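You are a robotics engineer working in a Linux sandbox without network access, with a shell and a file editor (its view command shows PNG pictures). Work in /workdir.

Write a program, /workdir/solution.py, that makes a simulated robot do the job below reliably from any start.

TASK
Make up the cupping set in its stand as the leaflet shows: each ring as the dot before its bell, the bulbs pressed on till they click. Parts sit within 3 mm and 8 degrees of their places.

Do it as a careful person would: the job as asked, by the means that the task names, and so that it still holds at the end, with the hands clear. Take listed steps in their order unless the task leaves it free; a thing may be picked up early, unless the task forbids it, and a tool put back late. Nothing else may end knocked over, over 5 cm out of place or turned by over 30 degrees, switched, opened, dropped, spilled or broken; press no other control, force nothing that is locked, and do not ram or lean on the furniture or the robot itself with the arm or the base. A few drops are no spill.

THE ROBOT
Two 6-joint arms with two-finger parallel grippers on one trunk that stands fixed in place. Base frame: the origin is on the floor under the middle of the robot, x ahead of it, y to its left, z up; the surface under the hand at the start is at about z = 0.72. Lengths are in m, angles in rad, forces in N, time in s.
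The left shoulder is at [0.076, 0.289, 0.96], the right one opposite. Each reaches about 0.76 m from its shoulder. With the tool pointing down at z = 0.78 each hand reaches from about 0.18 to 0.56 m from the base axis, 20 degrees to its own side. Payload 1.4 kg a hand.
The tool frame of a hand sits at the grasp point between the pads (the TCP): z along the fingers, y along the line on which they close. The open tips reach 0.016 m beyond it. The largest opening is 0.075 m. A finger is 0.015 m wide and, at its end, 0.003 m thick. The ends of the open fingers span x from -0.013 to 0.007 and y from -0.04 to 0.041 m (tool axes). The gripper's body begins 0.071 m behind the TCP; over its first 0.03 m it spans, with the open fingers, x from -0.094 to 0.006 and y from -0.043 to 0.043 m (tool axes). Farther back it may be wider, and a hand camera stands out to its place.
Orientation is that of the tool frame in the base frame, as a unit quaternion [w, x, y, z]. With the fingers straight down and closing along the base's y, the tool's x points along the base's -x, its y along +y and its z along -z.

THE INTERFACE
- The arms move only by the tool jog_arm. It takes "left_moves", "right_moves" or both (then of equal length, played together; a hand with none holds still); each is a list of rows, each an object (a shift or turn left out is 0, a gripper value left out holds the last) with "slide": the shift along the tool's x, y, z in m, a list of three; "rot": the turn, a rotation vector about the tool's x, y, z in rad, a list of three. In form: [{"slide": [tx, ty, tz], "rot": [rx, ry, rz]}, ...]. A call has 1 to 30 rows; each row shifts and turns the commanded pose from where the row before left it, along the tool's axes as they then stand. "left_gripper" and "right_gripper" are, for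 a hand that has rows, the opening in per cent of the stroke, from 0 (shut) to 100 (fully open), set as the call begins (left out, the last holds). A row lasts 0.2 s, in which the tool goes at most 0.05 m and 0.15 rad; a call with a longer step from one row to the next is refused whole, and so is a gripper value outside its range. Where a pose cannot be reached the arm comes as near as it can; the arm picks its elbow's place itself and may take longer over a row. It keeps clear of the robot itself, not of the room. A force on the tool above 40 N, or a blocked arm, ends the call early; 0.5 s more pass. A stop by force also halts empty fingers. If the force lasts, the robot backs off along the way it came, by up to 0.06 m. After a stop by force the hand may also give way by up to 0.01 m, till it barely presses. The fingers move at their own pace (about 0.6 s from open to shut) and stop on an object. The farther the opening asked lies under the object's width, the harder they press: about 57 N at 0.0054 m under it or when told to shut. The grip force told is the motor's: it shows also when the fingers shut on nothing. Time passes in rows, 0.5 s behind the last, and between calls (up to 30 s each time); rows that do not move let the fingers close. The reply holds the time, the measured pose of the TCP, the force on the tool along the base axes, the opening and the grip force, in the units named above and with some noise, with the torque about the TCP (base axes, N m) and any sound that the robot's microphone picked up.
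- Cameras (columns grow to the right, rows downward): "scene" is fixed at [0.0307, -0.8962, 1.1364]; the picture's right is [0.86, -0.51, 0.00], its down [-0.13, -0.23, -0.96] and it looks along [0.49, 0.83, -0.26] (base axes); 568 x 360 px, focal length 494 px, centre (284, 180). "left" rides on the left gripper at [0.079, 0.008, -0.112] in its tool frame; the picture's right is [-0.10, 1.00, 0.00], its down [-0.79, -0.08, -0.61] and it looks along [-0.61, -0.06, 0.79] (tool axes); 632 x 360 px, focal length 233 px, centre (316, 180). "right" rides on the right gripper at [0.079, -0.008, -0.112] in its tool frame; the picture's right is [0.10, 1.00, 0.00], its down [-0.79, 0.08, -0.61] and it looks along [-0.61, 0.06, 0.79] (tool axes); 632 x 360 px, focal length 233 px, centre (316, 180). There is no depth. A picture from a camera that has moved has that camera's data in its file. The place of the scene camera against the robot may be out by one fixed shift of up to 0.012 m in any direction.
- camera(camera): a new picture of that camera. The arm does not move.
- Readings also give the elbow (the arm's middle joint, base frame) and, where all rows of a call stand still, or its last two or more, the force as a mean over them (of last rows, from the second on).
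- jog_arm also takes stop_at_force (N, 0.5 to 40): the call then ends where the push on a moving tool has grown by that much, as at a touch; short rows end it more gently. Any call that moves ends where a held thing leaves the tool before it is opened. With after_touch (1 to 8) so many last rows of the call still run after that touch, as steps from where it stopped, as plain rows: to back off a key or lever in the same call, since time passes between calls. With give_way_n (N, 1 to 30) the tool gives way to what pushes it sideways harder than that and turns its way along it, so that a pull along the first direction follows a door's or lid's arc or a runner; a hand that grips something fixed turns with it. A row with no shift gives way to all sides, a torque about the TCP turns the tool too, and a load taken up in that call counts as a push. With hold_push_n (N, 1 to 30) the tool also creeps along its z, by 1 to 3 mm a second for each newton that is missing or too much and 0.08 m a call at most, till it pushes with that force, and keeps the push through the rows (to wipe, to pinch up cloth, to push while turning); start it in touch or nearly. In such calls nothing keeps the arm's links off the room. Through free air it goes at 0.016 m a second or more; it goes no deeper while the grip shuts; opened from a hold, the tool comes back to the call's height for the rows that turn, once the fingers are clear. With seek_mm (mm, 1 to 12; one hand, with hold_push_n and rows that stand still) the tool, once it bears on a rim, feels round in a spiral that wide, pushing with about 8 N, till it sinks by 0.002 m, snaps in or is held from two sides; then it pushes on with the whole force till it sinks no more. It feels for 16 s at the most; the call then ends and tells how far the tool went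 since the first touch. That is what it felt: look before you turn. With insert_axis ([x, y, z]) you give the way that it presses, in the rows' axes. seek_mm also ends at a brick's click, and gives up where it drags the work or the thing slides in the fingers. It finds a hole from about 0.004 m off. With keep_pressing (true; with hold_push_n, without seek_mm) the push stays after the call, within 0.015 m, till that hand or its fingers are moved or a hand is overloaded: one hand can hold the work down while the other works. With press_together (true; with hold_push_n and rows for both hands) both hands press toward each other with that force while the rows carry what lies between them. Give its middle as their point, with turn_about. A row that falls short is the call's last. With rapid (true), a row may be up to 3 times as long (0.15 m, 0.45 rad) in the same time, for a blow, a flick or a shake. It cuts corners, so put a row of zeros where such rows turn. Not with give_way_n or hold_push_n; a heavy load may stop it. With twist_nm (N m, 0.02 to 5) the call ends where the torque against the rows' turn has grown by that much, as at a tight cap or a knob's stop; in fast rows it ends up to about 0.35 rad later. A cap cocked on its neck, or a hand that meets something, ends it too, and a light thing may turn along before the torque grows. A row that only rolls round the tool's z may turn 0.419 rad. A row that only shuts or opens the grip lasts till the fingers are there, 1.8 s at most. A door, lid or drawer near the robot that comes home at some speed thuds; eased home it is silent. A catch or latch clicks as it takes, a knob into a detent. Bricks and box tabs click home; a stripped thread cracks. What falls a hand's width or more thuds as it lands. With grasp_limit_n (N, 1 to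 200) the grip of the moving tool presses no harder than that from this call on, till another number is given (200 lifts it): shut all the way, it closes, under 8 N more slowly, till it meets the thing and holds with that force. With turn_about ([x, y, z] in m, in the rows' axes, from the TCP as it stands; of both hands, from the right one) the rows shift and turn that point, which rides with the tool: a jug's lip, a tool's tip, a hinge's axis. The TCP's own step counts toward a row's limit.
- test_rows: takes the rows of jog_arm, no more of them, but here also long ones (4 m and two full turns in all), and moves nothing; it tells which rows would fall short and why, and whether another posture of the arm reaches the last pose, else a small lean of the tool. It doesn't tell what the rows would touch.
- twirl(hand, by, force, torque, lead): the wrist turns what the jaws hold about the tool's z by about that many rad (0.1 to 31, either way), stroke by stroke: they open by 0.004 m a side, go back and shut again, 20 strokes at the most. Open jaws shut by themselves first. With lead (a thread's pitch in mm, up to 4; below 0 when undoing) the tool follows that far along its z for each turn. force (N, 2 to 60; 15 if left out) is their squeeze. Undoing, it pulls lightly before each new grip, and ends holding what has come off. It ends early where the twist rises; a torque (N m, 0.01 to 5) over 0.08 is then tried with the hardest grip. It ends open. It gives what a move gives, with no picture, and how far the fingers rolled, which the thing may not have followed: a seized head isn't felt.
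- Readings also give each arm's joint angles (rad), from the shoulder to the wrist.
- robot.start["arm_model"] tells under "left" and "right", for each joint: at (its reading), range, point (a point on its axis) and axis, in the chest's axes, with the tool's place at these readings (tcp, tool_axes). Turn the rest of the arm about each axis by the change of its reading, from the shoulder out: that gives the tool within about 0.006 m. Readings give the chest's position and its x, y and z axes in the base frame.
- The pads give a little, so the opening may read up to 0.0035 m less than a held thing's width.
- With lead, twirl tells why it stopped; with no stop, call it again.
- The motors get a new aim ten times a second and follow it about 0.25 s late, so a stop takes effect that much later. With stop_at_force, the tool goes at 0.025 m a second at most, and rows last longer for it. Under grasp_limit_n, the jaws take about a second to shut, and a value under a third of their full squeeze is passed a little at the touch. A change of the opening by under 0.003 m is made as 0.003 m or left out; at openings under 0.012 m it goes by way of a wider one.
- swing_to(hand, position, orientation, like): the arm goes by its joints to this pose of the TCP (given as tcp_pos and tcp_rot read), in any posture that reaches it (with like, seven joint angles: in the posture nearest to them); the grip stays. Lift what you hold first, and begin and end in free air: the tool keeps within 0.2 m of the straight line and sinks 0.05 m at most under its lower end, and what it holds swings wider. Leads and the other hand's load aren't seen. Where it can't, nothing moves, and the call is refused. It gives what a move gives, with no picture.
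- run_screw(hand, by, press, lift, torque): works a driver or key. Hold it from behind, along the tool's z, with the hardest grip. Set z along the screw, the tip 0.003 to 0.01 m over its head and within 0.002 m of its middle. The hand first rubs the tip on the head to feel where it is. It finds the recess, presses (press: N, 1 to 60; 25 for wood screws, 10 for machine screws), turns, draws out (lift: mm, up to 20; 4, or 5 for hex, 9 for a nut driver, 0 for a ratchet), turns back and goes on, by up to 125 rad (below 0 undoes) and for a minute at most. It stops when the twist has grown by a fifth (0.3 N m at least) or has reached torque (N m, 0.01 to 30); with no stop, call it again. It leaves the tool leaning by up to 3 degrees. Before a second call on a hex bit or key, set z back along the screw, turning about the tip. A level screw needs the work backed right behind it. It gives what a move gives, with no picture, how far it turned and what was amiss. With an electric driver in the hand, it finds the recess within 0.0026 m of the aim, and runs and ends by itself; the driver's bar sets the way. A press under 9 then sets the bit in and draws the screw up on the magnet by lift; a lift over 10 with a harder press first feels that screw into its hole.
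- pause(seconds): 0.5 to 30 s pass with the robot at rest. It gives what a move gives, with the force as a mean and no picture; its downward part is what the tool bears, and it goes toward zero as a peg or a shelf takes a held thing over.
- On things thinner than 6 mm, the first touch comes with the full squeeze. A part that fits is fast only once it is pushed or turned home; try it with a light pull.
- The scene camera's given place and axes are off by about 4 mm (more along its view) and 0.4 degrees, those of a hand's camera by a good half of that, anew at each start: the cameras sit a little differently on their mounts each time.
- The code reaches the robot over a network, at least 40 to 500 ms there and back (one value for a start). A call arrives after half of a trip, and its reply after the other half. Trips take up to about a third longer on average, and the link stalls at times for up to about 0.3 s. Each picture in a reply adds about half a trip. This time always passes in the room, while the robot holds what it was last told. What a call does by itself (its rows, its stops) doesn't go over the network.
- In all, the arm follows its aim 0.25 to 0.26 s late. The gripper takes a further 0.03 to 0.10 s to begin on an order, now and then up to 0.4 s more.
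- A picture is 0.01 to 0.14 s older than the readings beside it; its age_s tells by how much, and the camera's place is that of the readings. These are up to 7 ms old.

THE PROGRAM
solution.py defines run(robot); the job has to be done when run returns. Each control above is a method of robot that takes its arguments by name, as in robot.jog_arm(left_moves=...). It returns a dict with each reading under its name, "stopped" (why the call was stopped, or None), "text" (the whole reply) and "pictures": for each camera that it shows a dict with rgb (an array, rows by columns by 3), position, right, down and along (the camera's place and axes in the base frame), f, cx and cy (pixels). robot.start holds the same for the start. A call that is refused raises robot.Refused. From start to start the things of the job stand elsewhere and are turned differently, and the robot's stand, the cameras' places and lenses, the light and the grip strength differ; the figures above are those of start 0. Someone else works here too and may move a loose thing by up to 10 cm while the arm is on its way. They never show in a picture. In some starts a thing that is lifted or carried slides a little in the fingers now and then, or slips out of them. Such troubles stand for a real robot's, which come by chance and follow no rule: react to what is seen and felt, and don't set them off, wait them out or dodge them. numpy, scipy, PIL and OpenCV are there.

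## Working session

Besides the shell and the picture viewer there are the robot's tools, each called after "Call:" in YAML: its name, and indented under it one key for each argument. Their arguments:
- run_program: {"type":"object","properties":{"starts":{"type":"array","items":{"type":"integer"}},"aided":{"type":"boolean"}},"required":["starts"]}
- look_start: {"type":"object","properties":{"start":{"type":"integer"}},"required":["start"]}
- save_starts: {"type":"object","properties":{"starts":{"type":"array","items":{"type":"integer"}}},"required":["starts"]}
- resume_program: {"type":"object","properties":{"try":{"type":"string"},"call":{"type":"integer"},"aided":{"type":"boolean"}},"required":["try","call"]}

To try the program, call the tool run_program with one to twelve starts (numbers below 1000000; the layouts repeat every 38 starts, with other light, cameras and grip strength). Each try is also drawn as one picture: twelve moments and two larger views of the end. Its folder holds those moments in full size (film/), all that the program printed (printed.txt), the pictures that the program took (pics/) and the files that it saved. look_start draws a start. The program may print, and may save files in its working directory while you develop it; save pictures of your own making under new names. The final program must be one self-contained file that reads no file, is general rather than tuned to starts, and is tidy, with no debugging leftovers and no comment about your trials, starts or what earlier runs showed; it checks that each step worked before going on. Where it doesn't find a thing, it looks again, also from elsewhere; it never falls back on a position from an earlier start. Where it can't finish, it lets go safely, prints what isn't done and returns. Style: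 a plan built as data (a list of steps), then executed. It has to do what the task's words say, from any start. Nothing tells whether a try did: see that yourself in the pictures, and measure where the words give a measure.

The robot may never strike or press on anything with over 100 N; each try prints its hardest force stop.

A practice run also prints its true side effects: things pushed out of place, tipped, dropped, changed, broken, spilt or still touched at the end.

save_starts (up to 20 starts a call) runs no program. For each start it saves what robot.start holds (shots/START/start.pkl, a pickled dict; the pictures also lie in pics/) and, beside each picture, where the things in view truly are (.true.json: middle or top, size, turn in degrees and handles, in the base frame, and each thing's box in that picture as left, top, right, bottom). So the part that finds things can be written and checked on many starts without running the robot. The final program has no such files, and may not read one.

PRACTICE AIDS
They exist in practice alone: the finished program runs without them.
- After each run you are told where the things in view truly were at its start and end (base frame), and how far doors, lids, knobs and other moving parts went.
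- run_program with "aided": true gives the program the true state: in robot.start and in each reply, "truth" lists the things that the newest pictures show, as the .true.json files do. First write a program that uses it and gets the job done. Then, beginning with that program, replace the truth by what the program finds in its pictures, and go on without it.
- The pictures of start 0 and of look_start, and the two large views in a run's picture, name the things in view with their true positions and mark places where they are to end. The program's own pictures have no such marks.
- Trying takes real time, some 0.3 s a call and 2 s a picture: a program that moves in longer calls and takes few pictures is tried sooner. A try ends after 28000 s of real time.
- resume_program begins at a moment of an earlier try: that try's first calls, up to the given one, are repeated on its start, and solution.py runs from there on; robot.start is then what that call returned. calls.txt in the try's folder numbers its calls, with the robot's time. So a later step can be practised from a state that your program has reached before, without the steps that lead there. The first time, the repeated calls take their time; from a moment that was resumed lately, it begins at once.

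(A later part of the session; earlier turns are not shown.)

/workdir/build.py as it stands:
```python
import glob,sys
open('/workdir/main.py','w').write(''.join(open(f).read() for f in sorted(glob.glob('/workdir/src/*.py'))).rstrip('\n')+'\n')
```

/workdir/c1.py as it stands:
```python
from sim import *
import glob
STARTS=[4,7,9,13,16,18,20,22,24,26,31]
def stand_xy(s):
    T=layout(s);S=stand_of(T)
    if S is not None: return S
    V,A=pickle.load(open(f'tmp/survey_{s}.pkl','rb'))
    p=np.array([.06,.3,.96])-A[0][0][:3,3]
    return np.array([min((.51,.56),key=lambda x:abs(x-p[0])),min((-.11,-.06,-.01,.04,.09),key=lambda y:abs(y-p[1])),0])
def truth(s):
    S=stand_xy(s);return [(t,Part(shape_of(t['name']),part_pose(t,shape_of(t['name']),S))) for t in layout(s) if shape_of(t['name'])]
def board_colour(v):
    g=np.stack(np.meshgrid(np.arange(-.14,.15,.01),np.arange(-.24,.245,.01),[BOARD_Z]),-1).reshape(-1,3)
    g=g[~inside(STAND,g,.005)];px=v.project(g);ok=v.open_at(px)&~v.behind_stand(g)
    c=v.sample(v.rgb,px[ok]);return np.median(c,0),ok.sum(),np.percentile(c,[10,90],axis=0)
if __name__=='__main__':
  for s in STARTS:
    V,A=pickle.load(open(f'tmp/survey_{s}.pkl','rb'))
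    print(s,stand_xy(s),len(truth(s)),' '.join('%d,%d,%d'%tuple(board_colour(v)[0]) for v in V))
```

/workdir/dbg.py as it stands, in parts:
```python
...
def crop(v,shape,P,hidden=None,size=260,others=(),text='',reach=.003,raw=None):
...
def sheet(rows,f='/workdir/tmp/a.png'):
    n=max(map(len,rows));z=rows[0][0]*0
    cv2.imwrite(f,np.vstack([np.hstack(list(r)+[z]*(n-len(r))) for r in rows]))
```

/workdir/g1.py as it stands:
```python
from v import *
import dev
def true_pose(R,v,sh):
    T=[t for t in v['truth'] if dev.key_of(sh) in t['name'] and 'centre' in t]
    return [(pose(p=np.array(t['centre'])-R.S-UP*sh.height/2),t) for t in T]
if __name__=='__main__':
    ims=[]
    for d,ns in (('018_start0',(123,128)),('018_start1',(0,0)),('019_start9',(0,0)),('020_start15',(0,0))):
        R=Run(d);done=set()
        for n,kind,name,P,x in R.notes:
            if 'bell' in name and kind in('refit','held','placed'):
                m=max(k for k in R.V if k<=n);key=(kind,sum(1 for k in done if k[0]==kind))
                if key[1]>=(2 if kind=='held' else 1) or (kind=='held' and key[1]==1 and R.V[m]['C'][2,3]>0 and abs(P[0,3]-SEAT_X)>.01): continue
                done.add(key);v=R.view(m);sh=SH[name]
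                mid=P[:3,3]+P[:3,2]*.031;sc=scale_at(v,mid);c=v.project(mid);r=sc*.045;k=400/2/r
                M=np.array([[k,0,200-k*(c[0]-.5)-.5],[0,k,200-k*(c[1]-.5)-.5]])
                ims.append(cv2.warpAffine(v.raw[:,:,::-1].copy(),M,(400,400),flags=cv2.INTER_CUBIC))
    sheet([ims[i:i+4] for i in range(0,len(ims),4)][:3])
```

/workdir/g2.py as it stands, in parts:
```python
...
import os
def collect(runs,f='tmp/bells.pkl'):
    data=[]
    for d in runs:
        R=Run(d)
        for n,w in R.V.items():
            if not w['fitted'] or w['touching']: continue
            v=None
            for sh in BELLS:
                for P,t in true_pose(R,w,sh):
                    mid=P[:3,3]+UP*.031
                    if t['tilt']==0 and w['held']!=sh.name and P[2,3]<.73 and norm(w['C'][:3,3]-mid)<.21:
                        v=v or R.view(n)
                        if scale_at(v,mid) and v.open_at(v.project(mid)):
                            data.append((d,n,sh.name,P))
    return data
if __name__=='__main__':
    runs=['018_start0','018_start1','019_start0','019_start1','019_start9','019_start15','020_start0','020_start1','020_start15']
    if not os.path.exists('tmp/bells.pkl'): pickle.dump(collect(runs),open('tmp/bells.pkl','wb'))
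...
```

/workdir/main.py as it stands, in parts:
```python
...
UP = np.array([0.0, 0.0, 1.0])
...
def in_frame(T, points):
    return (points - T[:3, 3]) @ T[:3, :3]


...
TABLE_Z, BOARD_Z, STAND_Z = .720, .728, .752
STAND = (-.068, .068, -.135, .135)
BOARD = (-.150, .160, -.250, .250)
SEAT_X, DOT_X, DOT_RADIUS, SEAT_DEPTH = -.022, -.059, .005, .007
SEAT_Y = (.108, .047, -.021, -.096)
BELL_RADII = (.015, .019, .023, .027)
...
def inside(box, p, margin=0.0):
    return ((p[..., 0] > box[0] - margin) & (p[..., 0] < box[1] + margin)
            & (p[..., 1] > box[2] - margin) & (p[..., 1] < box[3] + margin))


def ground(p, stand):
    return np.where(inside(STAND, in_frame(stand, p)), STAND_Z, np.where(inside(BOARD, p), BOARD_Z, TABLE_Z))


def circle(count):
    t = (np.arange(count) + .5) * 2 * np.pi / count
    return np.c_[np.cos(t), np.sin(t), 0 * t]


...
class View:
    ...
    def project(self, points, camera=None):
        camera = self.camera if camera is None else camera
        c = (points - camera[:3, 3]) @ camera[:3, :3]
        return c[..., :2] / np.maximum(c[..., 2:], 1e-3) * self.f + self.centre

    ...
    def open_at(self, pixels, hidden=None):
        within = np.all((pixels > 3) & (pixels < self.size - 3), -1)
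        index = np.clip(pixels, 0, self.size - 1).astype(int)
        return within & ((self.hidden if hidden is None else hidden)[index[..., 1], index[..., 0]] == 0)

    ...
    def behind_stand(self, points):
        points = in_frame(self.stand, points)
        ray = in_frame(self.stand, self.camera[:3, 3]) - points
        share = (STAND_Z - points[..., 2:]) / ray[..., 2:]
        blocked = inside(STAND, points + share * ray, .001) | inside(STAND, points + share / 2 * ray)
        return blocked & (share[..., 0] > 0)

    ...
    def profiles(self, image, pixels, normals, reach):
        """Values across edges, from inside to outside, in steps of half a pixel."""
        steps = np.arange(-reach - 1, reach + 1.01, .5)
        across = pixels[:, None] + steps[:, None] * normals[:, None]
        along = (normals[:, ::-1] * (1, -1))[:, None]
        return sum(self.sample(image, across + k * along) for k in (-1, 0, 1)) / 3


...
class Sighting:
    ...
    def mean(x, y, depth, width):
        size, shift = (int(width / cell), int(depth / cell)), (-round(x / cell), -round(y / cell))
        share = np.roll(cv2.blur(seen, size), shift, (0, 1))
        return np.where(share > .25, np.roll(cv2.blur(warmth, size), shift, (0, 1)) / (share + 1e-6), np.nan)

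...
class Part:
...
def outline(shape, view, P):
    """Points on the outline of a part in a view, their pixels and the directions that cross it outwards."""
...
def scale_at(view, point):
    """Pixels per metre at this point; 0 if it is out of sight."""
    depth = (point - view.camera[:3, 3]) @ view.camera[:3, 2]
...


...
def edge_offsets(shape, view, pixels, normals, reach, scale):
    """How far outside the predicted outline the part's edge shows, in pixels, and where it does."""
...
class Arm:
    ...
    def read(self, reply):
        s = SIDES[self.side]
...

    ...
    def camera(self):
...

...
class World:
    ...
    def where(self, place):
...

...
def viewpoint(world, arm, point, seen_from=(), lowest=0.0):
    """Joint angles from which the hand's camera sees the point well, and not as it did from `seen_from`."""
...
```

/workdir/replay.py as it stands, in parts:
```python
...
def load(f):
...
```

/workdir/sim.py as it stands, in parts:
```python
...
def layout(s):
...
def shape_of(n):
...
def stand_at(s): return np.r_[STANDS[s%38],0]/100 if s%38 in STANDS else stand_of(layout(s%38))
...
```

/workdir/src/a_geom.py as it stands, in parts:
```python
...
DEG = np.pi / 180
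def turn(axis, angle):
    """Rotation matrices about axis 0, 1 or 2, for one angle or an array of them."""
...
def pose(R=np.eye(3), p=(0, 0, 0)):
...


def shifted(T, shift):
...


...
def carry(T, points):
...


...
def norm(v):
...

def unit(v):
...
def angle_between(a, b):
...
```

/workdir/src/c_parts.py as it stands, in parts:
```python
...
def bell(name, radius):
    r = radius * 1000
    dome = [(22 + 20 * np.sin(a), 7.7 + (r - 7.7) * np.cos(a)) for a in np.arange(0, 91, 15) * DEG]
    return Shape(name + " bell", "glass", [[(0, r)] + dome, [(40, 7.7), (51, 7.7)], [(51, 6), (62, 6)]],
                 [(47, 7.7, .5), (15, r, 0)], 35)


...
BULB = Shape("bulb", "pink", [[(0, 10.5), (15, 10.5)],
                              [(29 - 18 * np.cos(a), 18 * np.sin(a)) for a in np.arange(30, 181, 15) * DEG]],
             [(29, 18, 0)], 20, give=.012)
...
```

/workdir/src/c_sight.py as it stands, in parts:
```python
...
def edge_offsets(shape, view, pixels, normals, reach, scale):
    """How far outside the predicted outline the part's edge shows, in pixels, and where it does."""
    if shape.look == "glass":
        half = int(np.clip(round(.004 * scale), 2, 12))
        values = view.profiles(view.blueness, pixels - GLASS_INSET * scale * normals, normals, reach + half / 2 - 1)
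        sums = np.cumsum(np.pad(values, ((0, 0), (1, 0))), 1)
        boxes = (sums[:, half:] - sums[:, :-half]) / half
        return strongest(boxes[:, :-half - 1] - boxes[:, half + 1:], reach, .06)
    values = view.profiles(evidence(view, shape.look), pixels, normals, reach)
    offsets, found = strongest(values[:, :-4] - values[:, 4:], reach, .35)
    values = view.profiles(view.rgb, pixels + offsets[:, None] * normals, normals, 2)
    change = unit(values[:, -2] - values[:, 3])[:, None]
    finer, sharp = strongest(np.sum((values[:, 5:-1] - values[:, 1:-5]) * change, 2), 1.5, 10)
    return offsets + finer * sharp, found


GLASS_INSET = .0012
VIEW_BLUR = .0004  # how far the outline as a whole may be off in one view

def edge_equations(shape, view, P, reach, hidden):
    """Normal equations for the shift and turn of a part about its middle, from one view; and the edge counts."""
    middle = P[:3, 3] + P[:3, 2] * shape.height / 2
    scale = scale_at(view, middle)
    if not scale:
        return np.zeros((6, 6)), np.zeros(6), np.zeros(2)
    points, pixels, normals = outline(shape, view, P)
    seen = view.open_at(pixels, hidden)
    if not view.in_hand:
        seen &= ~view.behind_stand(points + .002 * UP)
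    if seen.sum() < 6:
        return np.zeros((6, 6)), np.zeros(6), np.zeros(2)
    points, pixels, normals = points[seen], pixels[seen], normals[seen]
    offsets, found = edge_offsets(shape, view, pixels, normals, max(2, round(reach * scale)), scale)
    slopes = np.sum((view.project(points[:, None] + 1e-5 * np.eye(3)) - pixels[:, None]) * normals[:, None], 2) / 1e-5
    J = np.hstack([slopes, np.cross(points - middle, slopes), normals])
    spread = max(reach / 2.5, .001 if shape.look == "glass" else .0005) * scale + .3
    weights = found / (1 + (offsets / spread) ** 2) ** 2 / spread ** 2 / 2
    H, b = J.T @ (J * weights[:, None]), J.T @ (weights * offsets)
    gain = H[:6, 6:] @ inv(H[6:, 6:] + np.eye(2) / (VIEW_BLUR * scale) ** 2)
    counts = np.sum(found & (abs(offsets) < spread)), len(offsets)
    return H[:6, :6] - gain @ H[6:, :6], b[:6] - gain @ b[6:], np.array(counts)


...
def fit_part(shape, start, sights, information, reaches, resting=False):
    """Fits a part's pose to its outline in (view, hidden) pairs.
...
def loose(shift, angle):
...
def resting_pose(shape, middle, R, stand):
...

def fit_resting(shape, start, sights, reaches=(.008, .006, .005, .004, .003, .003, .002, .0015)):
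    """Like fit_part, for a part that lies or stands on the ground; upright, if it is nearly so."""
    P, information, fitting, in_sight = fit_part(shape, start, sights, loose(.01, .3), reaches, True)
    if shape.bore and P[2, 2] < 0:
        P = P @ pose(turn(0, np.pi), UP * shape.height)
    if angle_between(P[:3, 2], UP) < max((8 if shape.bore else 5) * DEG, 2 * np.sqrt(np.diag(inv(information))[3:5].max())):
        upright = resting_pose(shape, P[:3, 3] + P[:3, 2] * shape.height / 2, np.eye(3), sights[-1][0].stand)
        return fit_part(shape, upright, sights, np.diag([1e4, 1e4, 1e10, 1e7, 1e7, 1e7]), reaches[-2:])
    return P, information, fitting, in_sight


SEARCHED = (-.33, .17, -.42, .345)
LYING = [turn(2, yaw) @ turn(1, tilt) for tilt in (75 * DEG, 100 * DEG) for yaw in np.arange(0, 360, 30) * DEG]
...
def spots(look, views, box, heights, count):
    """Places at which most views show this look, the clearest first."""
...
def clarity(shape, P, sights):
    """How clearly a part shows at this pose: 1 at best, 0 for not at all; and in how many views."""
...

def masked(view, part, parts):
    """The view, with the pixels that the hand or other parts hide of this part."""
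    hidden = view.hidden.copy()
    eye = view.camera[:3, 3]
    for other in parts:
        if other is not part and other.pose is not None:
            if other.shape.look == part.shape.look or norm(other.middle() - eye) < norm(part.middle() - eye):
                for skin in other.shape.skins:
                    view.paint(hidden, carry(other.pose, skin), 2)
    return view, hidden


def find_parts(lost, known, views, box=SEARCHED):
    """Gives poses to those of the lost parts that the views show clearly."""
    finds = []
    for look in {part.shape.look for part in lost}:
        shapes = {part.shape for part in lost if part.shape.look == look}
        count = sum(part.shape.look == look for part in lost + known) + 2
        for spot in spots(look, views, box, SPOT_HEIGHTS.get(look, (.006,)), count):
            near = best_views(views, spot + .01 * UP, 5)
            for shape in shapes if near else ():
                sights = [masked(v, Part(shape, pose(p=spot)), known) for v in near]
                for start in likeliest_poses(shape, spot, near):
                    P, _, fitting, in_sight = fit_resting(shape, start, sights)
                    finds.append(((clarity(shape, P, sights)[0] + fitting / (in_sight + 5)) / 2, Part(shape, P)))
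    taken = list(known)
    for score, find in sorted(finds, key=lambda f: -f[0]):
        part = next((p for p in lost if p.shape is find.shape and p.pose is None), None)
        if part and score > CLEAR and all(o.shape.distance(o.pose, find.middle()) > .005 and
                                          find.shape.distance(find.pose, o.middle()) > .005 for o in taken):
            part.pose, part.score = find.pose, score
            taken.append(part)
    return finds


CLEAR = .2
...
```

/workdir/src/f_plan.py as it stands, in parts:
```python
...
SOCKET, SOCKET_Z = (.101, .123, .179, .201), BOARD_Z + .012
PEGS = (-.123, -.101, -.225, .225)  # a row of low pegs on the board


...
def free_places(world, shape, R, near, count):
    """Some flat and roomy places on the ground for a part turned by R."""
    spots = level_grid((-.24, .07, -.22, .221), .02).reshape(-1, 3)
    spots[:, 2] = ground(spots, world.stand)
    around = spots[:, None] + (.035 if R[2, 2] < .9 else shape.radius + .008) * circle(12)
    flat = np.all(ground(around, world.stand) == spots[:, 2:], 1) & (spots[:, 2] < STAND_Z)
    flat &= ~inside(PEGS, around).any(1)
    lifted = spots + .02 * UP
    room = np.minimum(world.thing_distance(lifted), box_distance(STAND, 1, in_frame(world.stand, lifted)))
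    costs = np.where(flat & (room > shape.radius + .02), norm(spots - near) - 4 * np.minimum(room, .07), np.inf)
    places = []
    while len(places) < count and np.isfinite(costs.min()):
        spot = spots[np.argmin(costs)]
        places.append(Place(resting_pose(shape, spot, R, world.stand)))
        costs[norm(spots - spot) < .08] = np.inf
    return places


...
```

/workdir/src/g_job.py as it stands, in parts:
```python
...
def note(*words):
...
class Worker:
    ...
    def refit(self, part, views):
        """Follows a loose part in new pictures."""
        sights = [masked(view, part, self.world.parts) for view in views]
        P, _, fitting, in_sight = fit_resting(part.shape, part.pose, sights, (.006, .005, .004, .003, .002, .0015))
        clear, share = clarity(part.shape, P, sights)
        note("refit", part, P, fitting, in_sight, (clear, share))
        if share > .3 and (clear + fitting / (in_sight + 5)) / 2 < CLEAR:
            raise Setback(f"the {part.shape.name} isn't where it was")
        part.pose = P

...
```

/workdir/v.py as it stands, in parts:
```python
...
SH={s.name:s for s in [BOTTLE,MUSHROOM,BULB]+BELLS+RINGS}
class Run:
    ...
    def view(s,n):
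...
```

View /workdir/tmp/a.png

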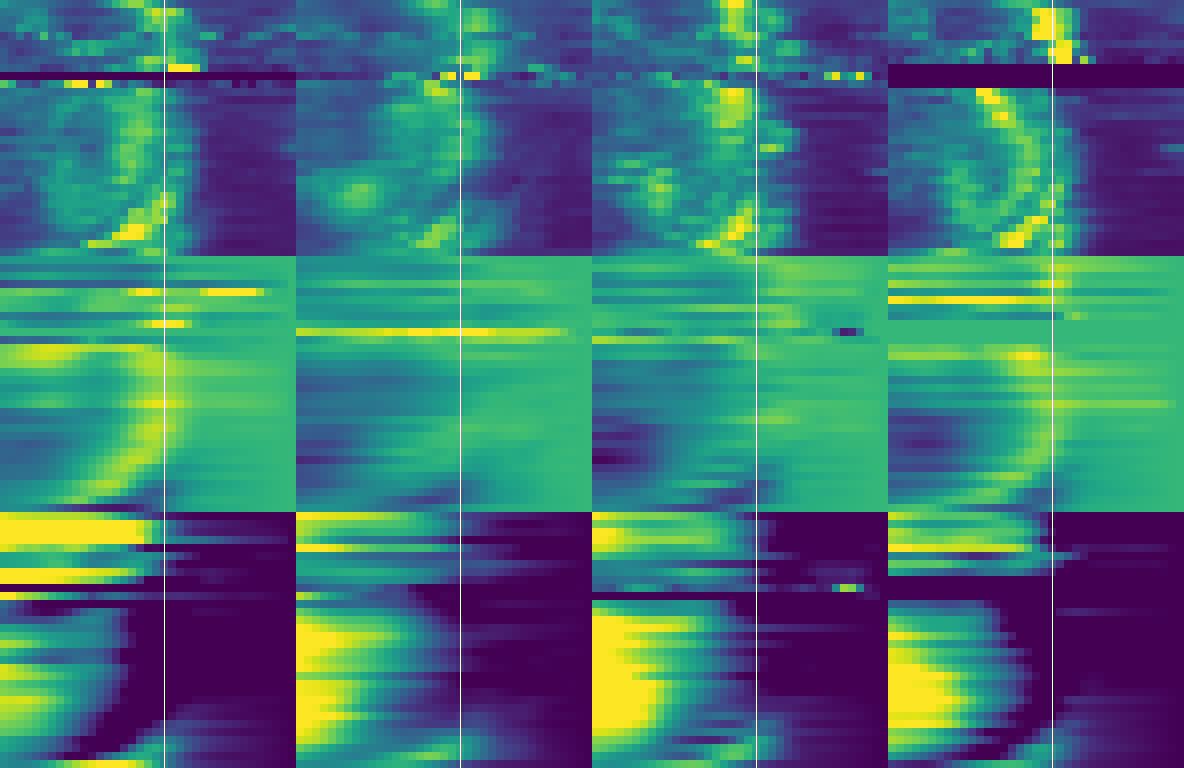

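```bash
cd /workdir && cat > g3.py <<'E'
from g2 import *
import main
runs=['018_start0','018_start1','019_start0','019_start1','019_start9','019_start15','020_start0','020_start1','020_start15']
data=pickle.load(open('tmp/bells.pkl','rb'));RS={d:Run(d) for d in runs}
# held bells too
for d in runs:
    R=RS[d];k=0
    for n,w in R.V.items():
        if w['held'] and 'bell' in w['held'] and w['fitted'] and not w['touching']:
            sh=SH[w['held']]
            for P,t in true_pose(R,w,sh):
                if t['tilt']<=1:
                    k+=1
                    if k%3==0: data.append((d,n,sh.name+'H',P))
zs=[0,1,3,6,10,16,22,28,34,42,52,58,63];out={}
for d,n,name,P in data:
    held=name[-1]=='H';sh=SH[name.rstrip('H')];v=RS[d].view(n);pts,px,nr=outline(sh,v,P);ok=v.open_at(px)&~v.behind_stand(pts)
    if ok.sum()<5: continue
    sc=scale_at(v,P[:3,3]+UP*.031)
    off,f=edge_offsets(sh,v,px[ok],nr[ok],round(.004*sc),sc)
    z=(pts[ok,2]-P[2,3])*1000
    for zz,o,ff in zip(z,off/sc*1000,f):
        if ff: out.setdefault((held,sh.name[:3]),[]).append((zz,o))
print(zs)
for k in sorted(out):
    a=np.array(out[k]);b=np.digitize(a[:,0],zs[1:])
    print(k,' '.join('%4.1f/%.1f'%(np.median(a[b==i,1]),np.median(abs(a[b==i,1]-np.median(a[b==i,1])))*1.5) if (b==i).sum()>15 else '   -    ' for i in range(len(zs)-1)))
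E
time python g3.py
```

```text
[0, 1, 3, 6, 10, 16, 22, 28, 34, 42, 52, 58, 63]
(False, 'lar')  1.0/0.6    -     -1.8/0.7 -1.4/0.5 -0.9/0.5 -0.7/0.4 -0.4/0.5 -0.6/0.5 -0.6/0.5  1.5/0.8  0.7/0.5  0.2/0.8
(False, 'med')  0.4/0.6  1.6/0.9  1.2/1.7 -1.7/0.4 -1.5/0.6 -0.7/1.1 -0.4/0.8 -0.1/0.7  0.2/0.6  0.9/0.9  0.7/0.8  0.3/0.6
(False, 'sma')  0.7/0.9  1.6/0.8  1.5/1.4 -1.9/0.4 -1.8/0.6 -0.7/0.9 -0.1/0.9 -0.1/0.7  0.2/0.6  1.1/1.4  0.9/1.0  0.2/0.7
(False, 'tin')  1.0/0.4 -2.5/1.1 -1.8/1.0 -1.7/0.4 -1.2/0.4 -0.6/0.6 -0.3/0.4 -0.2/0.5  0.0/0.6  1.0/0.9  1.0/0.8  0.0/0.7
(True, 'lar')  1.0/0.6  1.6/0.9    -        -        -        -        -      0.0/0.9 -0.2/0.7  1.0/0.7  1.1/0.6  0.3/1.0
(True, 'med')  0.9/1.3    -        -        -        -        -        -        -     -0.0/0.6  0.9/0.7  1.0/0.7  0.3/0.9
(True, 'sma')  0.6/1.9    -        -        -        -        -     -0.1/0.7 -0.2/0.7 -0.2/0.9  0.8/0.9  1.2/0.5  0.2/1.1
(True, 'tin')  1.2/0.9    -        -        -        -        -        -        -      0.2/1.8  1.2/1.0  0.9/0.9  0.3/0.9
real	0m7.743s
user	0m7.454s
sys	0m0.305s
```

```bash
cd /workdir && python - <<'E'
s=open('src/c_sight.py').read()
s=s.replace("values = view.profiles(view.blueness, pixels - GLASS_INSET * scale * normals, normals, reach + half / 2 - 1)","values = view.profiles(view.blueness, pixels, normals, reach + half / 2 - 1)")
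s=s.replace('''GLASS_INSET = .0012
''','''# Heights on a bell, and how far inside its outline the glass there begins to look blue.
GLASS_INSETS = np.array([(1, 6, 13, 19, 25, 40, 43, 57, 60), (.2, 2.9, 2.6, 1.9, 1.5, 1.2, .2, .2, .9)]) / 1000
''')
s=s.replace('''    offsets, found = edge_offsets(shape, view, pixels, normals, max(2, round(reach * scale)), scale)
''','''    insets = np.interp(in_frame(P, points)[:, 2:], *GLASS_INSETS) * scale * (shape.look == "glass")
    offsets, found = edge_offsets(shape, view, pixels - insets * normals, normals, max(2, round(reach * scale)), scale)
''')
open('src/c_sight.py','w').write(s)
s=open('src/c_parts.py').read()
s=s.replace("[(47, 7.7, .5), (15, r, 0)], 35)","[(47, 7.7, .5), (15, r, 0)], 35, blank=((.0015, .006),))")
open('src/c_parts.py','w').write(s)
E
python build.py; python - <<'E'
from sim import *
import collections
C=collections.defaultdict(list)
for s in range(38):
    S=stand_at(s)
    for t in layout(s):
        sh=shape_of(t['name'])
        if sh and t['tilt']>1 and not (sh is BULB and 73<=t['tilt']<=77): C[sh.name].append('%d:%d(%d,%d,%d)'%(s,t['tilt'],*((np.array(t['centre'])-S-(0,0,.72))*1000)))
for k in C: print(k,' '.join(C[k]))
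E
```

```text
yellow ring 0:33(-155,76,11) 1:8(-111,-75,15) 3:28(-157,-144,10) 4:28(-157,-226,10) 5:22(-160,-69,9) 6:8(-124,-26,15) 7:30(-156,144,10) 8:25(-158,-39,10) 10:28(-156,-84,10) 12:9(-111,-90,15) 14:30(-156,-200,10) 14:36(-154,19,11) 15:8(-114,-12,15) 19:21(-163,27,9) 20:30(-156,-162,10) 23:37(-154,34,11) 28:37(-154,-10,11) 34:30(-156,-113,10) 36:25(-158,103,10) 37:23(-160,-210,9) 37:25(-158,-31,10)
tiny bell 4:94(-42,318,14) 7:94(38,323,14) 13:104(-27,314,14) 16:100(-73,324,13) 18:7(-99,26,40) 23:103(10,316,13) 24:104(-45,315,14) 35:103(-47,318,13)
bulb 10:70(-141,209,23) 11:65(-147,120,22) 14:71(-90,-239,23) 16:113(-75,-279,19) 17:113(-120,-307,19) 20:113(-85,142,27) 26:57(-154,71,22)
large bell 31:16(7,-261,37)
```

```bash
cd /workdir && python - <<'E'
s=open('src/c_sight.py').read()
a=s.index('def fit_resting');b=s.index('SEARCHED =')
s=s[:a]+'''def level_around(spots, radius, stand):
    """Whether the ground is flat within this radius: no edge, peg or hole."""
    around = spots[..., None, :] + radius * circle(12)
    heights = ground(around, stand)
    return (np.ptp(heights, axis=-1) == 0) & np.all((heights < STAND_Z) & ~inside(PEGS, around), -1)


def fit_resting(shape, start, sights, reaches=(.008, .006, .005, .004, .003, .003, .002, .0015)):
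    """The pose of a part on the ground and how well it matches. It leans only if that matches clearly better."""
    def fitted(start, information, resting):
        P, _, fitting, in_sight = fit_part(shape, start, sights, information, reaches, resting)
        return P, match(shape, P, sights, fitting, in_sight)

    stand = sights[-1][0].stand
    P, score = fitted(start, loose(.01, .3), True)
    if shape.bore and P[2, 2] < 0:
        P = P @ pose(turn(0, np.pi), UP * shape.height)
    tilt = angle_between(P[:3, 2], UP)
    if tilt > 50 * DEG:
        return P, score
    middle = carry(start if start[2, 2] > .99 else P, UP[None] * shape.height / 2)[0]
    upright = fitted(resting_pose(shape, middle, np.eye(3), stand), np.diag([1e4, 1e4, 1e10, 1e7, 1e7, 1e7]), False)
    margin = .2 if tilt < 5 * DEG or level_around(middle, shape.radius + .004, stand) else .04
    return (P, score) if score > upright[1] + margin else upright


'''+s[b:]
s=s.replace('''def masked(''','''def match(shape, P, sights, fitting, in_sight):
    return (clarity(shape, P, sights)[0] + fitting / (in_sight + 5)) / 2


def masked(''')
s=s.replace('''                    P, _, fitting, in_sight = fit_resting(shape, start, sights)
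                    finds.append(((clarity(shape, P, sights)[0] + fitting / (in_sight + 5)) / 2, Part(shape, P)))
''','''                    P, score = fit_resting(shape, start, sights)
                    finds.append((score, Part(shape, P)))
''')
open('src/c_sight.py','w').write(s)
s=open('src/f_plan.py').read()
s=s.replace('''PEGS = (-.123, -.101, -.225, .225)  # a row of low pegs on the board
''','')
s=s.replace('''    around = spots[:, None] + (.035 if R[2, 2] < .9 else shape.radius + .008) * circle(12)
    flat = np.all(ground(around, world.stand) == spots[:, 2:], 1) & (spots[:, 2] < STAND_Z)
    flat &= ~inside(PEGS, around).any(1)
''','''    flat = level_around(spots, .035 if R[2, 2] < .9 else shape.radius + .008, world.stand)
''')
open('src/f_plan.py','w').write(s)
s=open('src/a_geom.py').read()
s=s.replace('''BOARD = (-.150, .160, -.250, .250)
''','''BOARD = (-.150, .160, -.250, .250)
PEGS = (-.123, -.101, -.225, .225)  # a row of low pegs on the board
''')
open('src/a_geom.py','w').write(s)
s=open('src/g_job.py').read()
s=s.replace('''        P, _, fitting, in_sight = fit_resting(part.shape, part.pose, sights, (.006, .005, .004, .003, .002, .0015))
        clear, share = clarity(part.shape, P, sights)
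        note("refit", part, P, fitting, in_sight, (clear, share))
        if share > .3 and (clear + fitting / (in_sight + 5)) / 2 < CLEAR:
''','''        P, score = fit_resting(part.shape, part.pose, sights, (.006, .005, .004, .003, .002, .0015))
        clear, share = clarity(part.shape, P, sights)
        note("refit", part, P, score * 100, 100, (clear, share))
        if share > .3 and score < CLEAR:
''')
open('src/g_job.py','w').write(s)
E
python build.py; cat > g4.py <<'E'
# refit test: from the truth + 2 mm, in every logged refit view
from g1 import *
import collections
rng=np.random.default_rng(0);out=collections.defaultdict(list)
def parts_of(w): return [Part(SH[n],P,pl) for n,P,pl in w['parts']]
for d in sys.argv[1:]:
    R=Run(d)
    for n,kind,name,P0,x in R.notes:
        if kind!='refit' or name=='bulb': continue
        m=max(k for k in R.V if k<=n);w=R.V[m];sh=SH[name];T=true_pose(R,w,sh)
        if not T: continue
        P,t=min(T,key=lambda a:norm(a[0][:3,3]-P0[:3,3]))
        if norm(P[:3,3]-P0[:3,3])>.02: continue
        parts=parts_of(w);part=min((p for p in parts if p.shape is sh),key=lambda p:norm(p.pose[:3,3]-P[:3,3]))
        v=R.view(m);start=shifted(P if t['tilt']<2 else P0,np.r_[rng.normal(size=2)*.0015,0])
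        Q,score=fit_resting(sh,start,[masked(v,part,parts)],(.006, .005, .004, .003, .002, .0015))
        e=(Q[:3,3]+Q[:3,2]*sh.height/2+R.S-t['centre'])*1000;u=unit((v.camera[:3,3]-P[:3,3])*(1,1,0))
        tl=angle_between(Q[:3,2],UP)/DEG
        out[name if 'ring' not in name else 'ring'].append((e@u,e@np.cross(UP,u),score*100))
        if abs(tl-t['tilt'])>3 or norm(e)>2.5: print(d,n,name,'tilt %.0f true %d'%(tl,t['tilt']),e,'%.2f'%score)
for k,a in out.items(): print(k,len(a),'mean',np.mean(a,0),'sd',np.std(a,0),'min score',np.min(a,0)[2])
E
time python g4.py 018_start0 018_start1 019_start0 019_start1 019_start9 019_start15 020_start0 020_start1 020_start15
```

```text
Traceback (most recent call last):
  File "/workdir/g4.py", line 16, in <module>
    Q,score=fit_resting(sh,start,[masked(v,part,parts)],(.006, .005, .004, .003, .002, .0015))
            ~~~~~~~~~~~^^^^^^^^^^^^^^^^^^^^^^^^^^^^^^^^^^^^^^^^^^^^^^^^^^^^^^^^^^^^^^^^^^^^^^^
  File "/workdir/main.py", line 673, in fit_resting
    margin = .2 if tilt < 5 * DEG or level_around(middle, shape.radius + .004, stand) else .04
                                     ~~~~~~~~~~~~^^^^^^^^^^^^^^^^^^^^^^^^^^^^^^^^^^^^
  File "/workdir/main.py", line 655, in level_around
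    return (np.ptp(heights, axis=-1) == 0) & np.all((heights < STAND_Z) & ~inside(PEGS, around), -1)
                                                                                  ^^^^
NameError: name 'PEGS' is not defined

real	0m1.900s
user	0m1.986s
sys	0m0.085s
```

```bash
cd /workdir && sed -i 's/^BOARD = (-.150, .160, -.250, .250)$/&\nPEGS = (-.123, -.101, -.225, .225)  # a row of low pegs on the board/' src/b_pic.py && python build.py && time python g4.py 018_start0 018_start1 019_start0 019_start1 019_start9 019_start15 020_start0 020_start1 020_start15
```

```text
018_start0 289 medium bell tilt 0 true 0 [3.7 0.1 0. ] 0.37
018_start1 69 oil bottle tilt 0 true 0 [ 2.3 -2.  -0. ] 0.60
018_start1 436 purple ring tilt 0 true 8 [-0.3 -0.6 -2. ] 0.75
020_start15 35 mushroom tilt 0 true 0 [ 9.  -0.9  0. ] 0.46
020_start15 42 small bell tilt 0 true 0 [ 3.6  1.  -0. ] 0.52
oil bottle 6 mean [-1.8  0.1 49.8] sd [0.9 0.3 6.7] min score 40.72795567848093
mushroom 13 mean [-1.3 -0.5 50.4] sd [ 2.2  1.1 22.3] min score 0.0
large bell 24 mean [ 0.2  0.3 51.5] sd [0.5 0.3 5.5] min score 38.424949602858426
medium bell 19 mean [-0.6  0.3 52.1] sd [0.9 0.3 7.4] min score 37.41384625523652
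tiny bell 24 mean [ 0.2 -0.1 53.6] sd [0.5 0.3 4.1] min score 44.54312542768625
small bell 15 mean [-0.7 -0.4 53.2] sd [1.1 0.4 4.5] min score 45.62982793935795
ring 12 mean [-0.3 -0.2 77.1] sd [0.7 0.6 2.8] min score 71.67991048250443
real	0m5.917s
user	0m5.779s
sys	0m0.154s
```

```bash
cd /workdir && sed -n '15,24p' runs/020_start15/out.txt | cut -c1-150; cat > g5.py <<'E'
from g1 import *
def full(R,n,k=1.3):
    v=R.view(n);w=v.d;im=cv2.resize(v.raw[:,:,::-1],None,fx=k,fy=k,interpolation=cv2.INTER_CUBIC)
    pts=np.where((EDGE_KINDS=='board')[:,None],EDGE_POINTS,carry(v.stand,EDGE_POINTS))
    for p in v.project(pts): cv2.circle(im,tuple((p*k).astype(int).tolist()),1,(255,0,0),-1)
    for name,P,pl in w['parts']:
        if P is not None and scale_at(v,P[:3,3]):
            for p in outline(SH[name],v,P)[1]: cv2.circle(im,tuple((p*k).astype(int).tolist()),1,(0,0,255),-1)
    cv2.putText(im,'%s %d %s'%(R.d[-10:],n,w['counts']),(4,16),0,.55,(0,255,255),2);return im
if __name__=='__main__':
    a=sys.argv[1:];ims=[]
    for x in a:
        if '_' in x: R=Run(x)
        else: ims.append(full(R,max(k for k in R.V if k<=int(x))))
    sheet([ims[i:i+2] for i in range(0,len(ims),2)])
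E
rm -f tmp/a.png; python g5.py 020_start15 35 42 018_start1 67 69
```

```text
32 96s   stock bulb at [-190.8   52.5   17.3] t75 err [-0.8  0.5  1.3] true t75 0.79
32 96s   stock bulb at [-107.9 -215.5   31.5] t0 err [ 0.1 -0.5  0.5] true t0 0.73
32 96s   stock bulb at [-155.2  287.9   16.9] t73 err [-0.2  0.9  0.9] true t75 0.72
32 96s   stock bulb at [-108.4 -145.    31.5] t0 err [-0.4 -0.   0.5] true t0 0.65
32 96s ===== mushroom left grip 39 45/-28 45/9 to [ 44. -60.] cost 1.5 cpu 18
35 122s   stand not fitted 8 23
35 122s refit mushroom at [138.7 -95.3  33. ] t0 err [10.7 -1.3 -0. ] true t0 38/58 0.69 0.8 
35 122s ===== small bell left grip 15 15/-29 15/3 to [-22.  47.] cost 0.9 cpu 19
37 127s refit small bell at [ 86.9 217.8  39. ] t0 err [0.9 0.8 0. ] true t0 33/58 0.48 1.0 
39 129s refit small bell at [ 86.6 217.8  39. ] t0 err [0.6 0.8 0. ] true t0 72/134 0.54 2.0 
```

View /workdir/tmp/a.png

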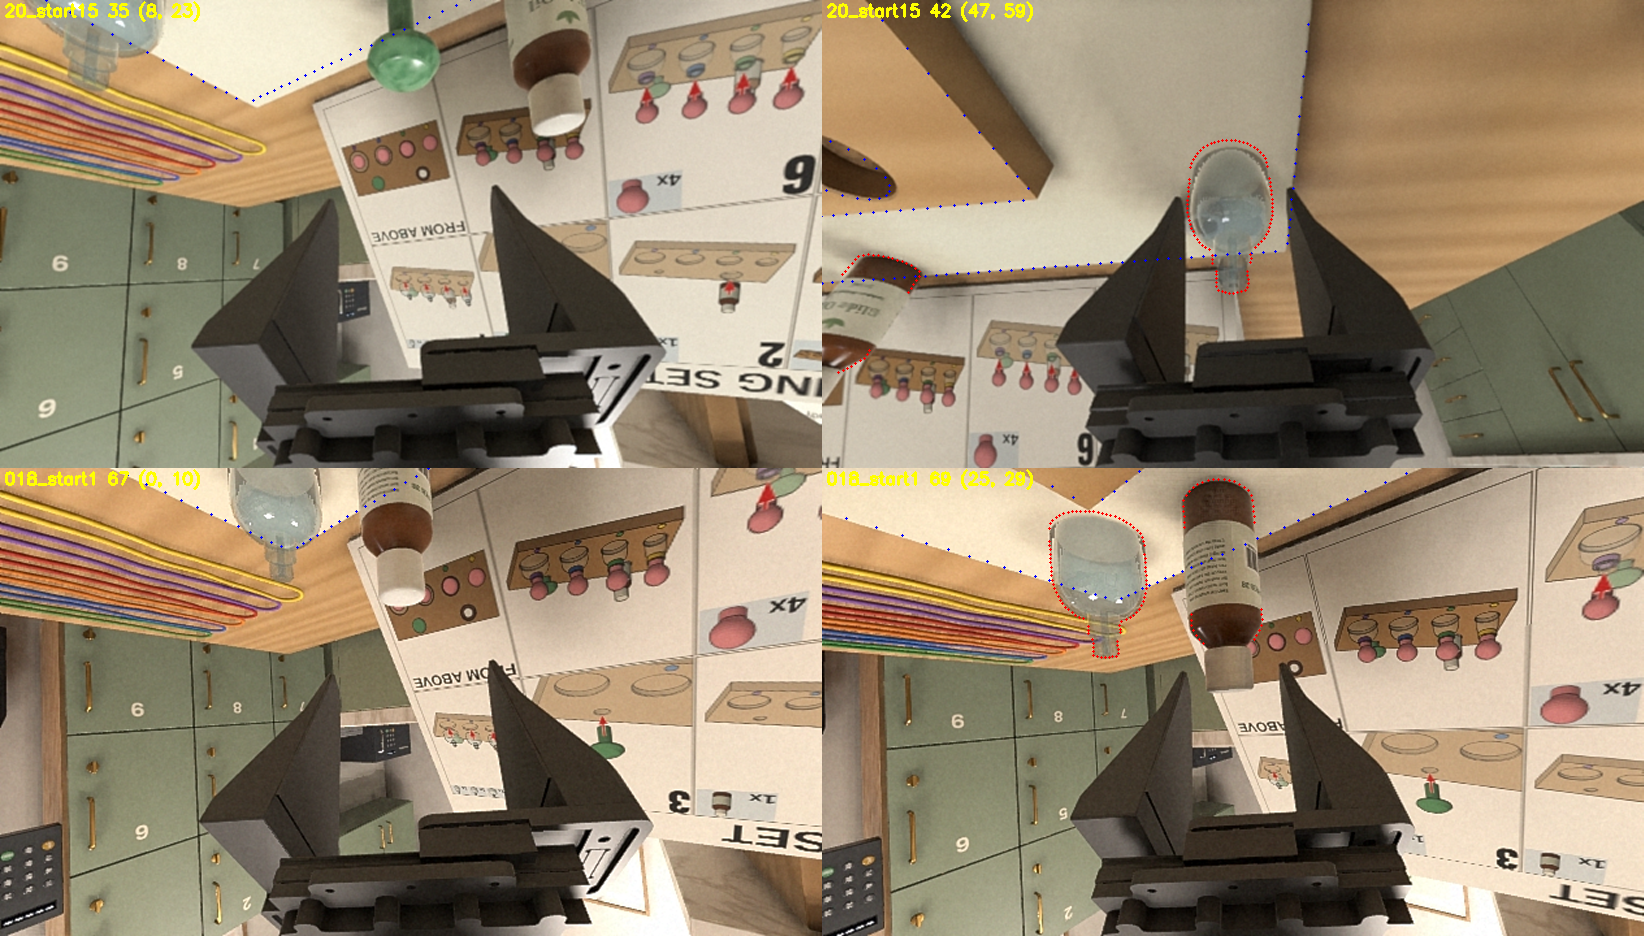

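```bash
cd /workdir
cat > g6.py <<'E'
from g1 import *
runs=['018_start0','018_start1','019_start0','019_start1','019_start9','019_start15','020_start0','020_start1','020_start15']
out={};rng=np.random.default_rng(0);ims=[]
for d in runs:
    R=Run(d);ns=[n for n,w in R.V.items() if w['fitted'] and not w['touching']]
    for sh in (BOTTLE,MUSHROOM):
        c=[(n,P) for n in ns for P,t in true_pose(R,R.V[n],sh) if t['tilt']==0 and R.V[n]['held']!=sh.name and P[2,3]<.73 and norm(R.V[n]['C'][:3,3]-P[:3,3])<.24]
        for i in rng.permutation(len(c))[:14]:
            n,P=c[i];v=R.view(n);sc=scale_at(v,P[:3,3]+UP*.031)
            if not sc: continue
            pts,px,nr=outline(sh,v,P);ok=v.open_at(px)&~v.behind_stand(pts)
            if ok.sum()<5: continue
            off,f=edge_offsets(sh,v,px[ok],nr[ok],round(.004*sc),sc)
            out.setdefault(sh.name,[]).append(np.c_[(pts[ok,2]-P[2,3])*1000,off/sc*1000,f])
            if ok.mean()>.9 and sc>1.3: ims.append((sh.name,crop(v,sh,P,size=300,raw=v.raw)))
for k,zs in (('oil bottle',[0,1,6,13,50,57,60,64,68]),('mushroom',[0,1,10,25,34,36,38,40,43,46,49,51])):
    a=np.vstack(out[k]);b=np.digitize(a[:,0],zs[1:]);print(k)
    for i in range(len(zs)-1):
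        x=a[(b==i)&(a[:,2]>0),1]
        if len(x)>10: print('  z',zs[i],'n',(b==i).sum(),'found %.2f'%a[b==i,2].mean(),'%.1f/%.1f'%(np.median(x),1.5*np.median(abs(x-np.median(x)))))
sheet([[im for k,im in ims if k==name][::2][:6] for name in out])
E
rm -f tmp/a.png; python g6.py
```

```text
oil bottle
  z 0 n 106 found 0.82 -1.4/0.4
  z 1 n 31 found 0.65 -1.7/0.9
  z 6 n 46 found 0.61 -1.7/1.2
  z 50 n 45 found 0.53 -0.4/0.6
  z 57 n 32 found 0.69 0.1/0.3
  z 60 n 29 found 0.52 -0.2/0.6
mushroom
  z 0 n 96 found 0.62 -0.4/0.6
  z 1 n 91 found 0.63 -0.6/0.9
  z 10 n 148 found 0.56 -0.6/0.8
  z 36 n 137 found 0.80 -0.7/0.9
  z 38 n 123 found 0.82 -0.5/1.1
  z 40 n 45 found 0.67 -0.4/0.9
  z 43 n 155 found 0.83 0.2/0.8
  z 46 n 81 found 0.62 -0.3/0.6
```

View /workdir/tmp/a.png

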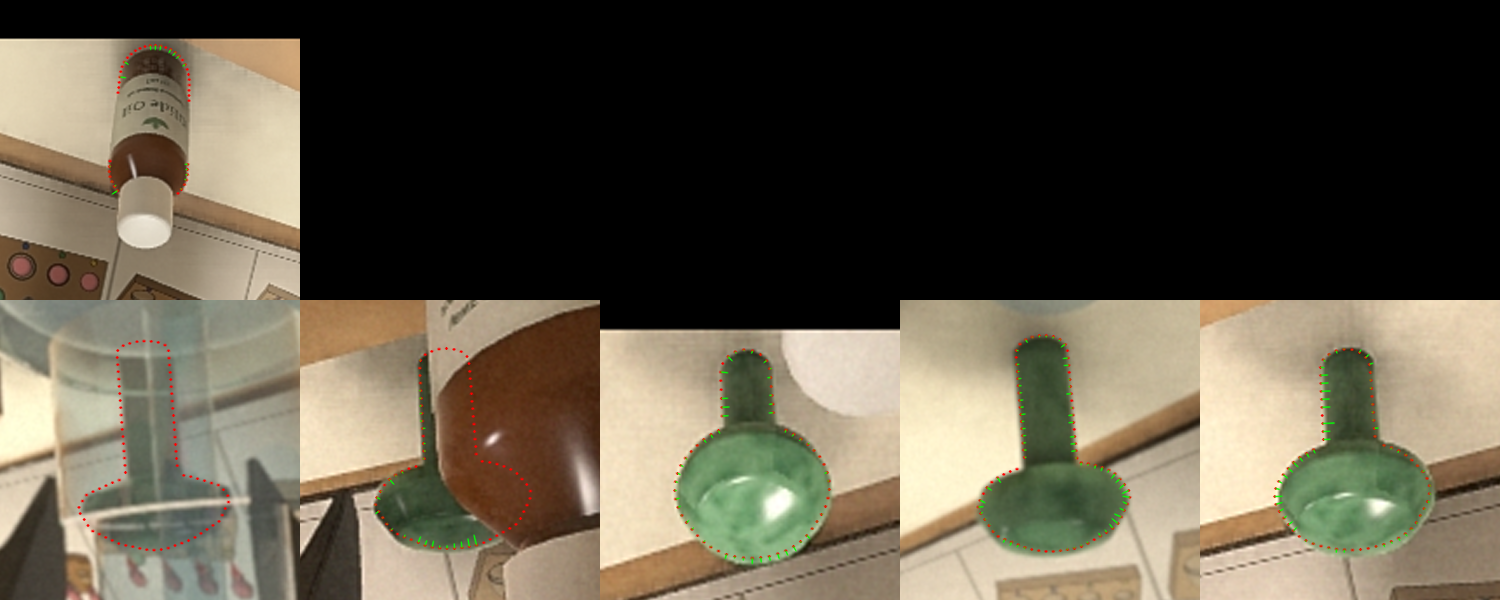

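```bash
cd /workdir && cat c6.py; ls -la tmp/*.pkl | awk '{print $5,$9}' | tr '\n' ' '; cat replay.py | head -30
```

```text
from c1 import *
import sys
from main import board_colour
def views_of(s):
    V,A=pickle.load(open(f'tmp/survey_{s}.pkl','rb'))
    for half in (V[:7],V[7:]):
        W=[w for w in map(board_colour,half) if w is not None]
        for v in half: v.maps={};v.in_hand=False;sort_colours(v,np.median(W,0))
    return V
def all_parts(): return [Part(x) for x in [BOTTLE,MUSHROOM]+BELLS+RINGS+[BULB]*4]
def report(P,T):
    out=[]
    for p in P:
        if p.pose is None: out.append(p.shape.name+' LOST');continue
        same=[(t,q) for t,q in T if q.shape is p.shape or (p.shape.bore and q.shape.bore)]
        t,q=min(same,key=lambda x:norm(x[1].middle()-p.middle()));d=(p.middle()-q.middle())*1000
        out.append('%s %.2f(%.1f,%.1f,%.1f|%d/%d)'%(p.shape.name[:4],getattr(p,'score',0),*d,angle_between(p.pose[:3,2],UP)/DEG,t['tilt']))
    return ' '.join(out)
if __name__=='__main__':
  for s in list(map(int,sys.argv[1:])) or STARTS:
    V=views_of(s);P=all_parts();t=time.time();F=find_parts(P,[],V);T=truth(s)
    false=['%.2f %s %.2f %.2f t%d'%(sc,f.shape.name[:4],*f.middle()[:2],angle_between(f.pose[:3,2],UP)/DEG) for sc,f in F if min(norm(f.middle()-q.middle()) for _,q in T)>.02 and sc>.15]
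    print(s,'%.1fs'%(time.time()-t),report(P,T),'FALSE',sorted(set(false))[::-1][:3])
670 tmp/G.pkl 318122 tmp/arms.pkl 73847 tmp/arms2.pkl 28588 tmp/bells.pkl 7110169 tmp/colours.pkl 41415987 tmp/survey_13.pkl 41415987 tmp/survey_16.pkl 41415987 tmp/survey_18.pkl 23666899 tmp/survey_2.pkl 41415987 tmp/survey_20.pkl 41415987 tmp/survey_22.pkl 41415987 tmp/survey_24.pkl 41415987 tmp/survey_26.pkl 41415987 tmp/survey_31.pkl 41415973 tmp/survey_4.pkl 41415973 tmp/survey_7.pkl 41415973 tmp/survey_9.pkl 153900504 tmp/trk.pkl 154302917 tmp/trk2.pkl from sim import *
import glob,sys
def load(f):
    d=json.load(open(f[:-3]+'json'));p={k:np.array(v) if isinstance(v,list) else v for k,v in d.items()};p['rgb']=cv2.imread(f)[:,:,::-1].copy();return p
class Fake:
    def camera(s,camera): return {'pictures':{camera:s.next}}
def replay(s,verbose=True):
    R=Fake();R.start=pickle.load(open(f'shots/{s}/start.pkl','rb'));views=[];arms=[]
    for h in SIDES:
        a=Arm(R,h);arms.append(a);fing=[];res=[]
        for k,f in enumerate(sorted(glob.glob(f'runs/008_start{s}/pics/*_{h}.png'))[1:]):
            R.next=p=load(f);given=pose(np.array([p[k] for k in('right','down','along')]).T,p['position'])
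            q=backward(inv(a.home)@given@inv(MOUNTS[h]));a.play=np.sign(q-a.q);a.q=q;a.width=.075 if 1<=k<=3 else 0
            if k==0:
                v=a.find_stand()
                if v is None: print(s,h,'not found');break
            else:
                v=a.picture();g=v.camera;a.locate(v);res.append('%.1f%s'%(norm(v.camera[:3,3]-g[:3,3])*1000,'' if v.fitted else '!'))
            v.file=f;views.append(v)
            if a.width>.07: fing.append((v,a.width))
        if fing: a.hand_eye=fit_fingers(fing,MOUNTS[h])
        if verbose: print(s,h,res,(a.home[:3,3]-a.base[:3,3]) if a.base is not None else None)
    return views,arms
if __name__=='__main__':
    for s in map(int,sys.argv[1:]): replay(s)
```

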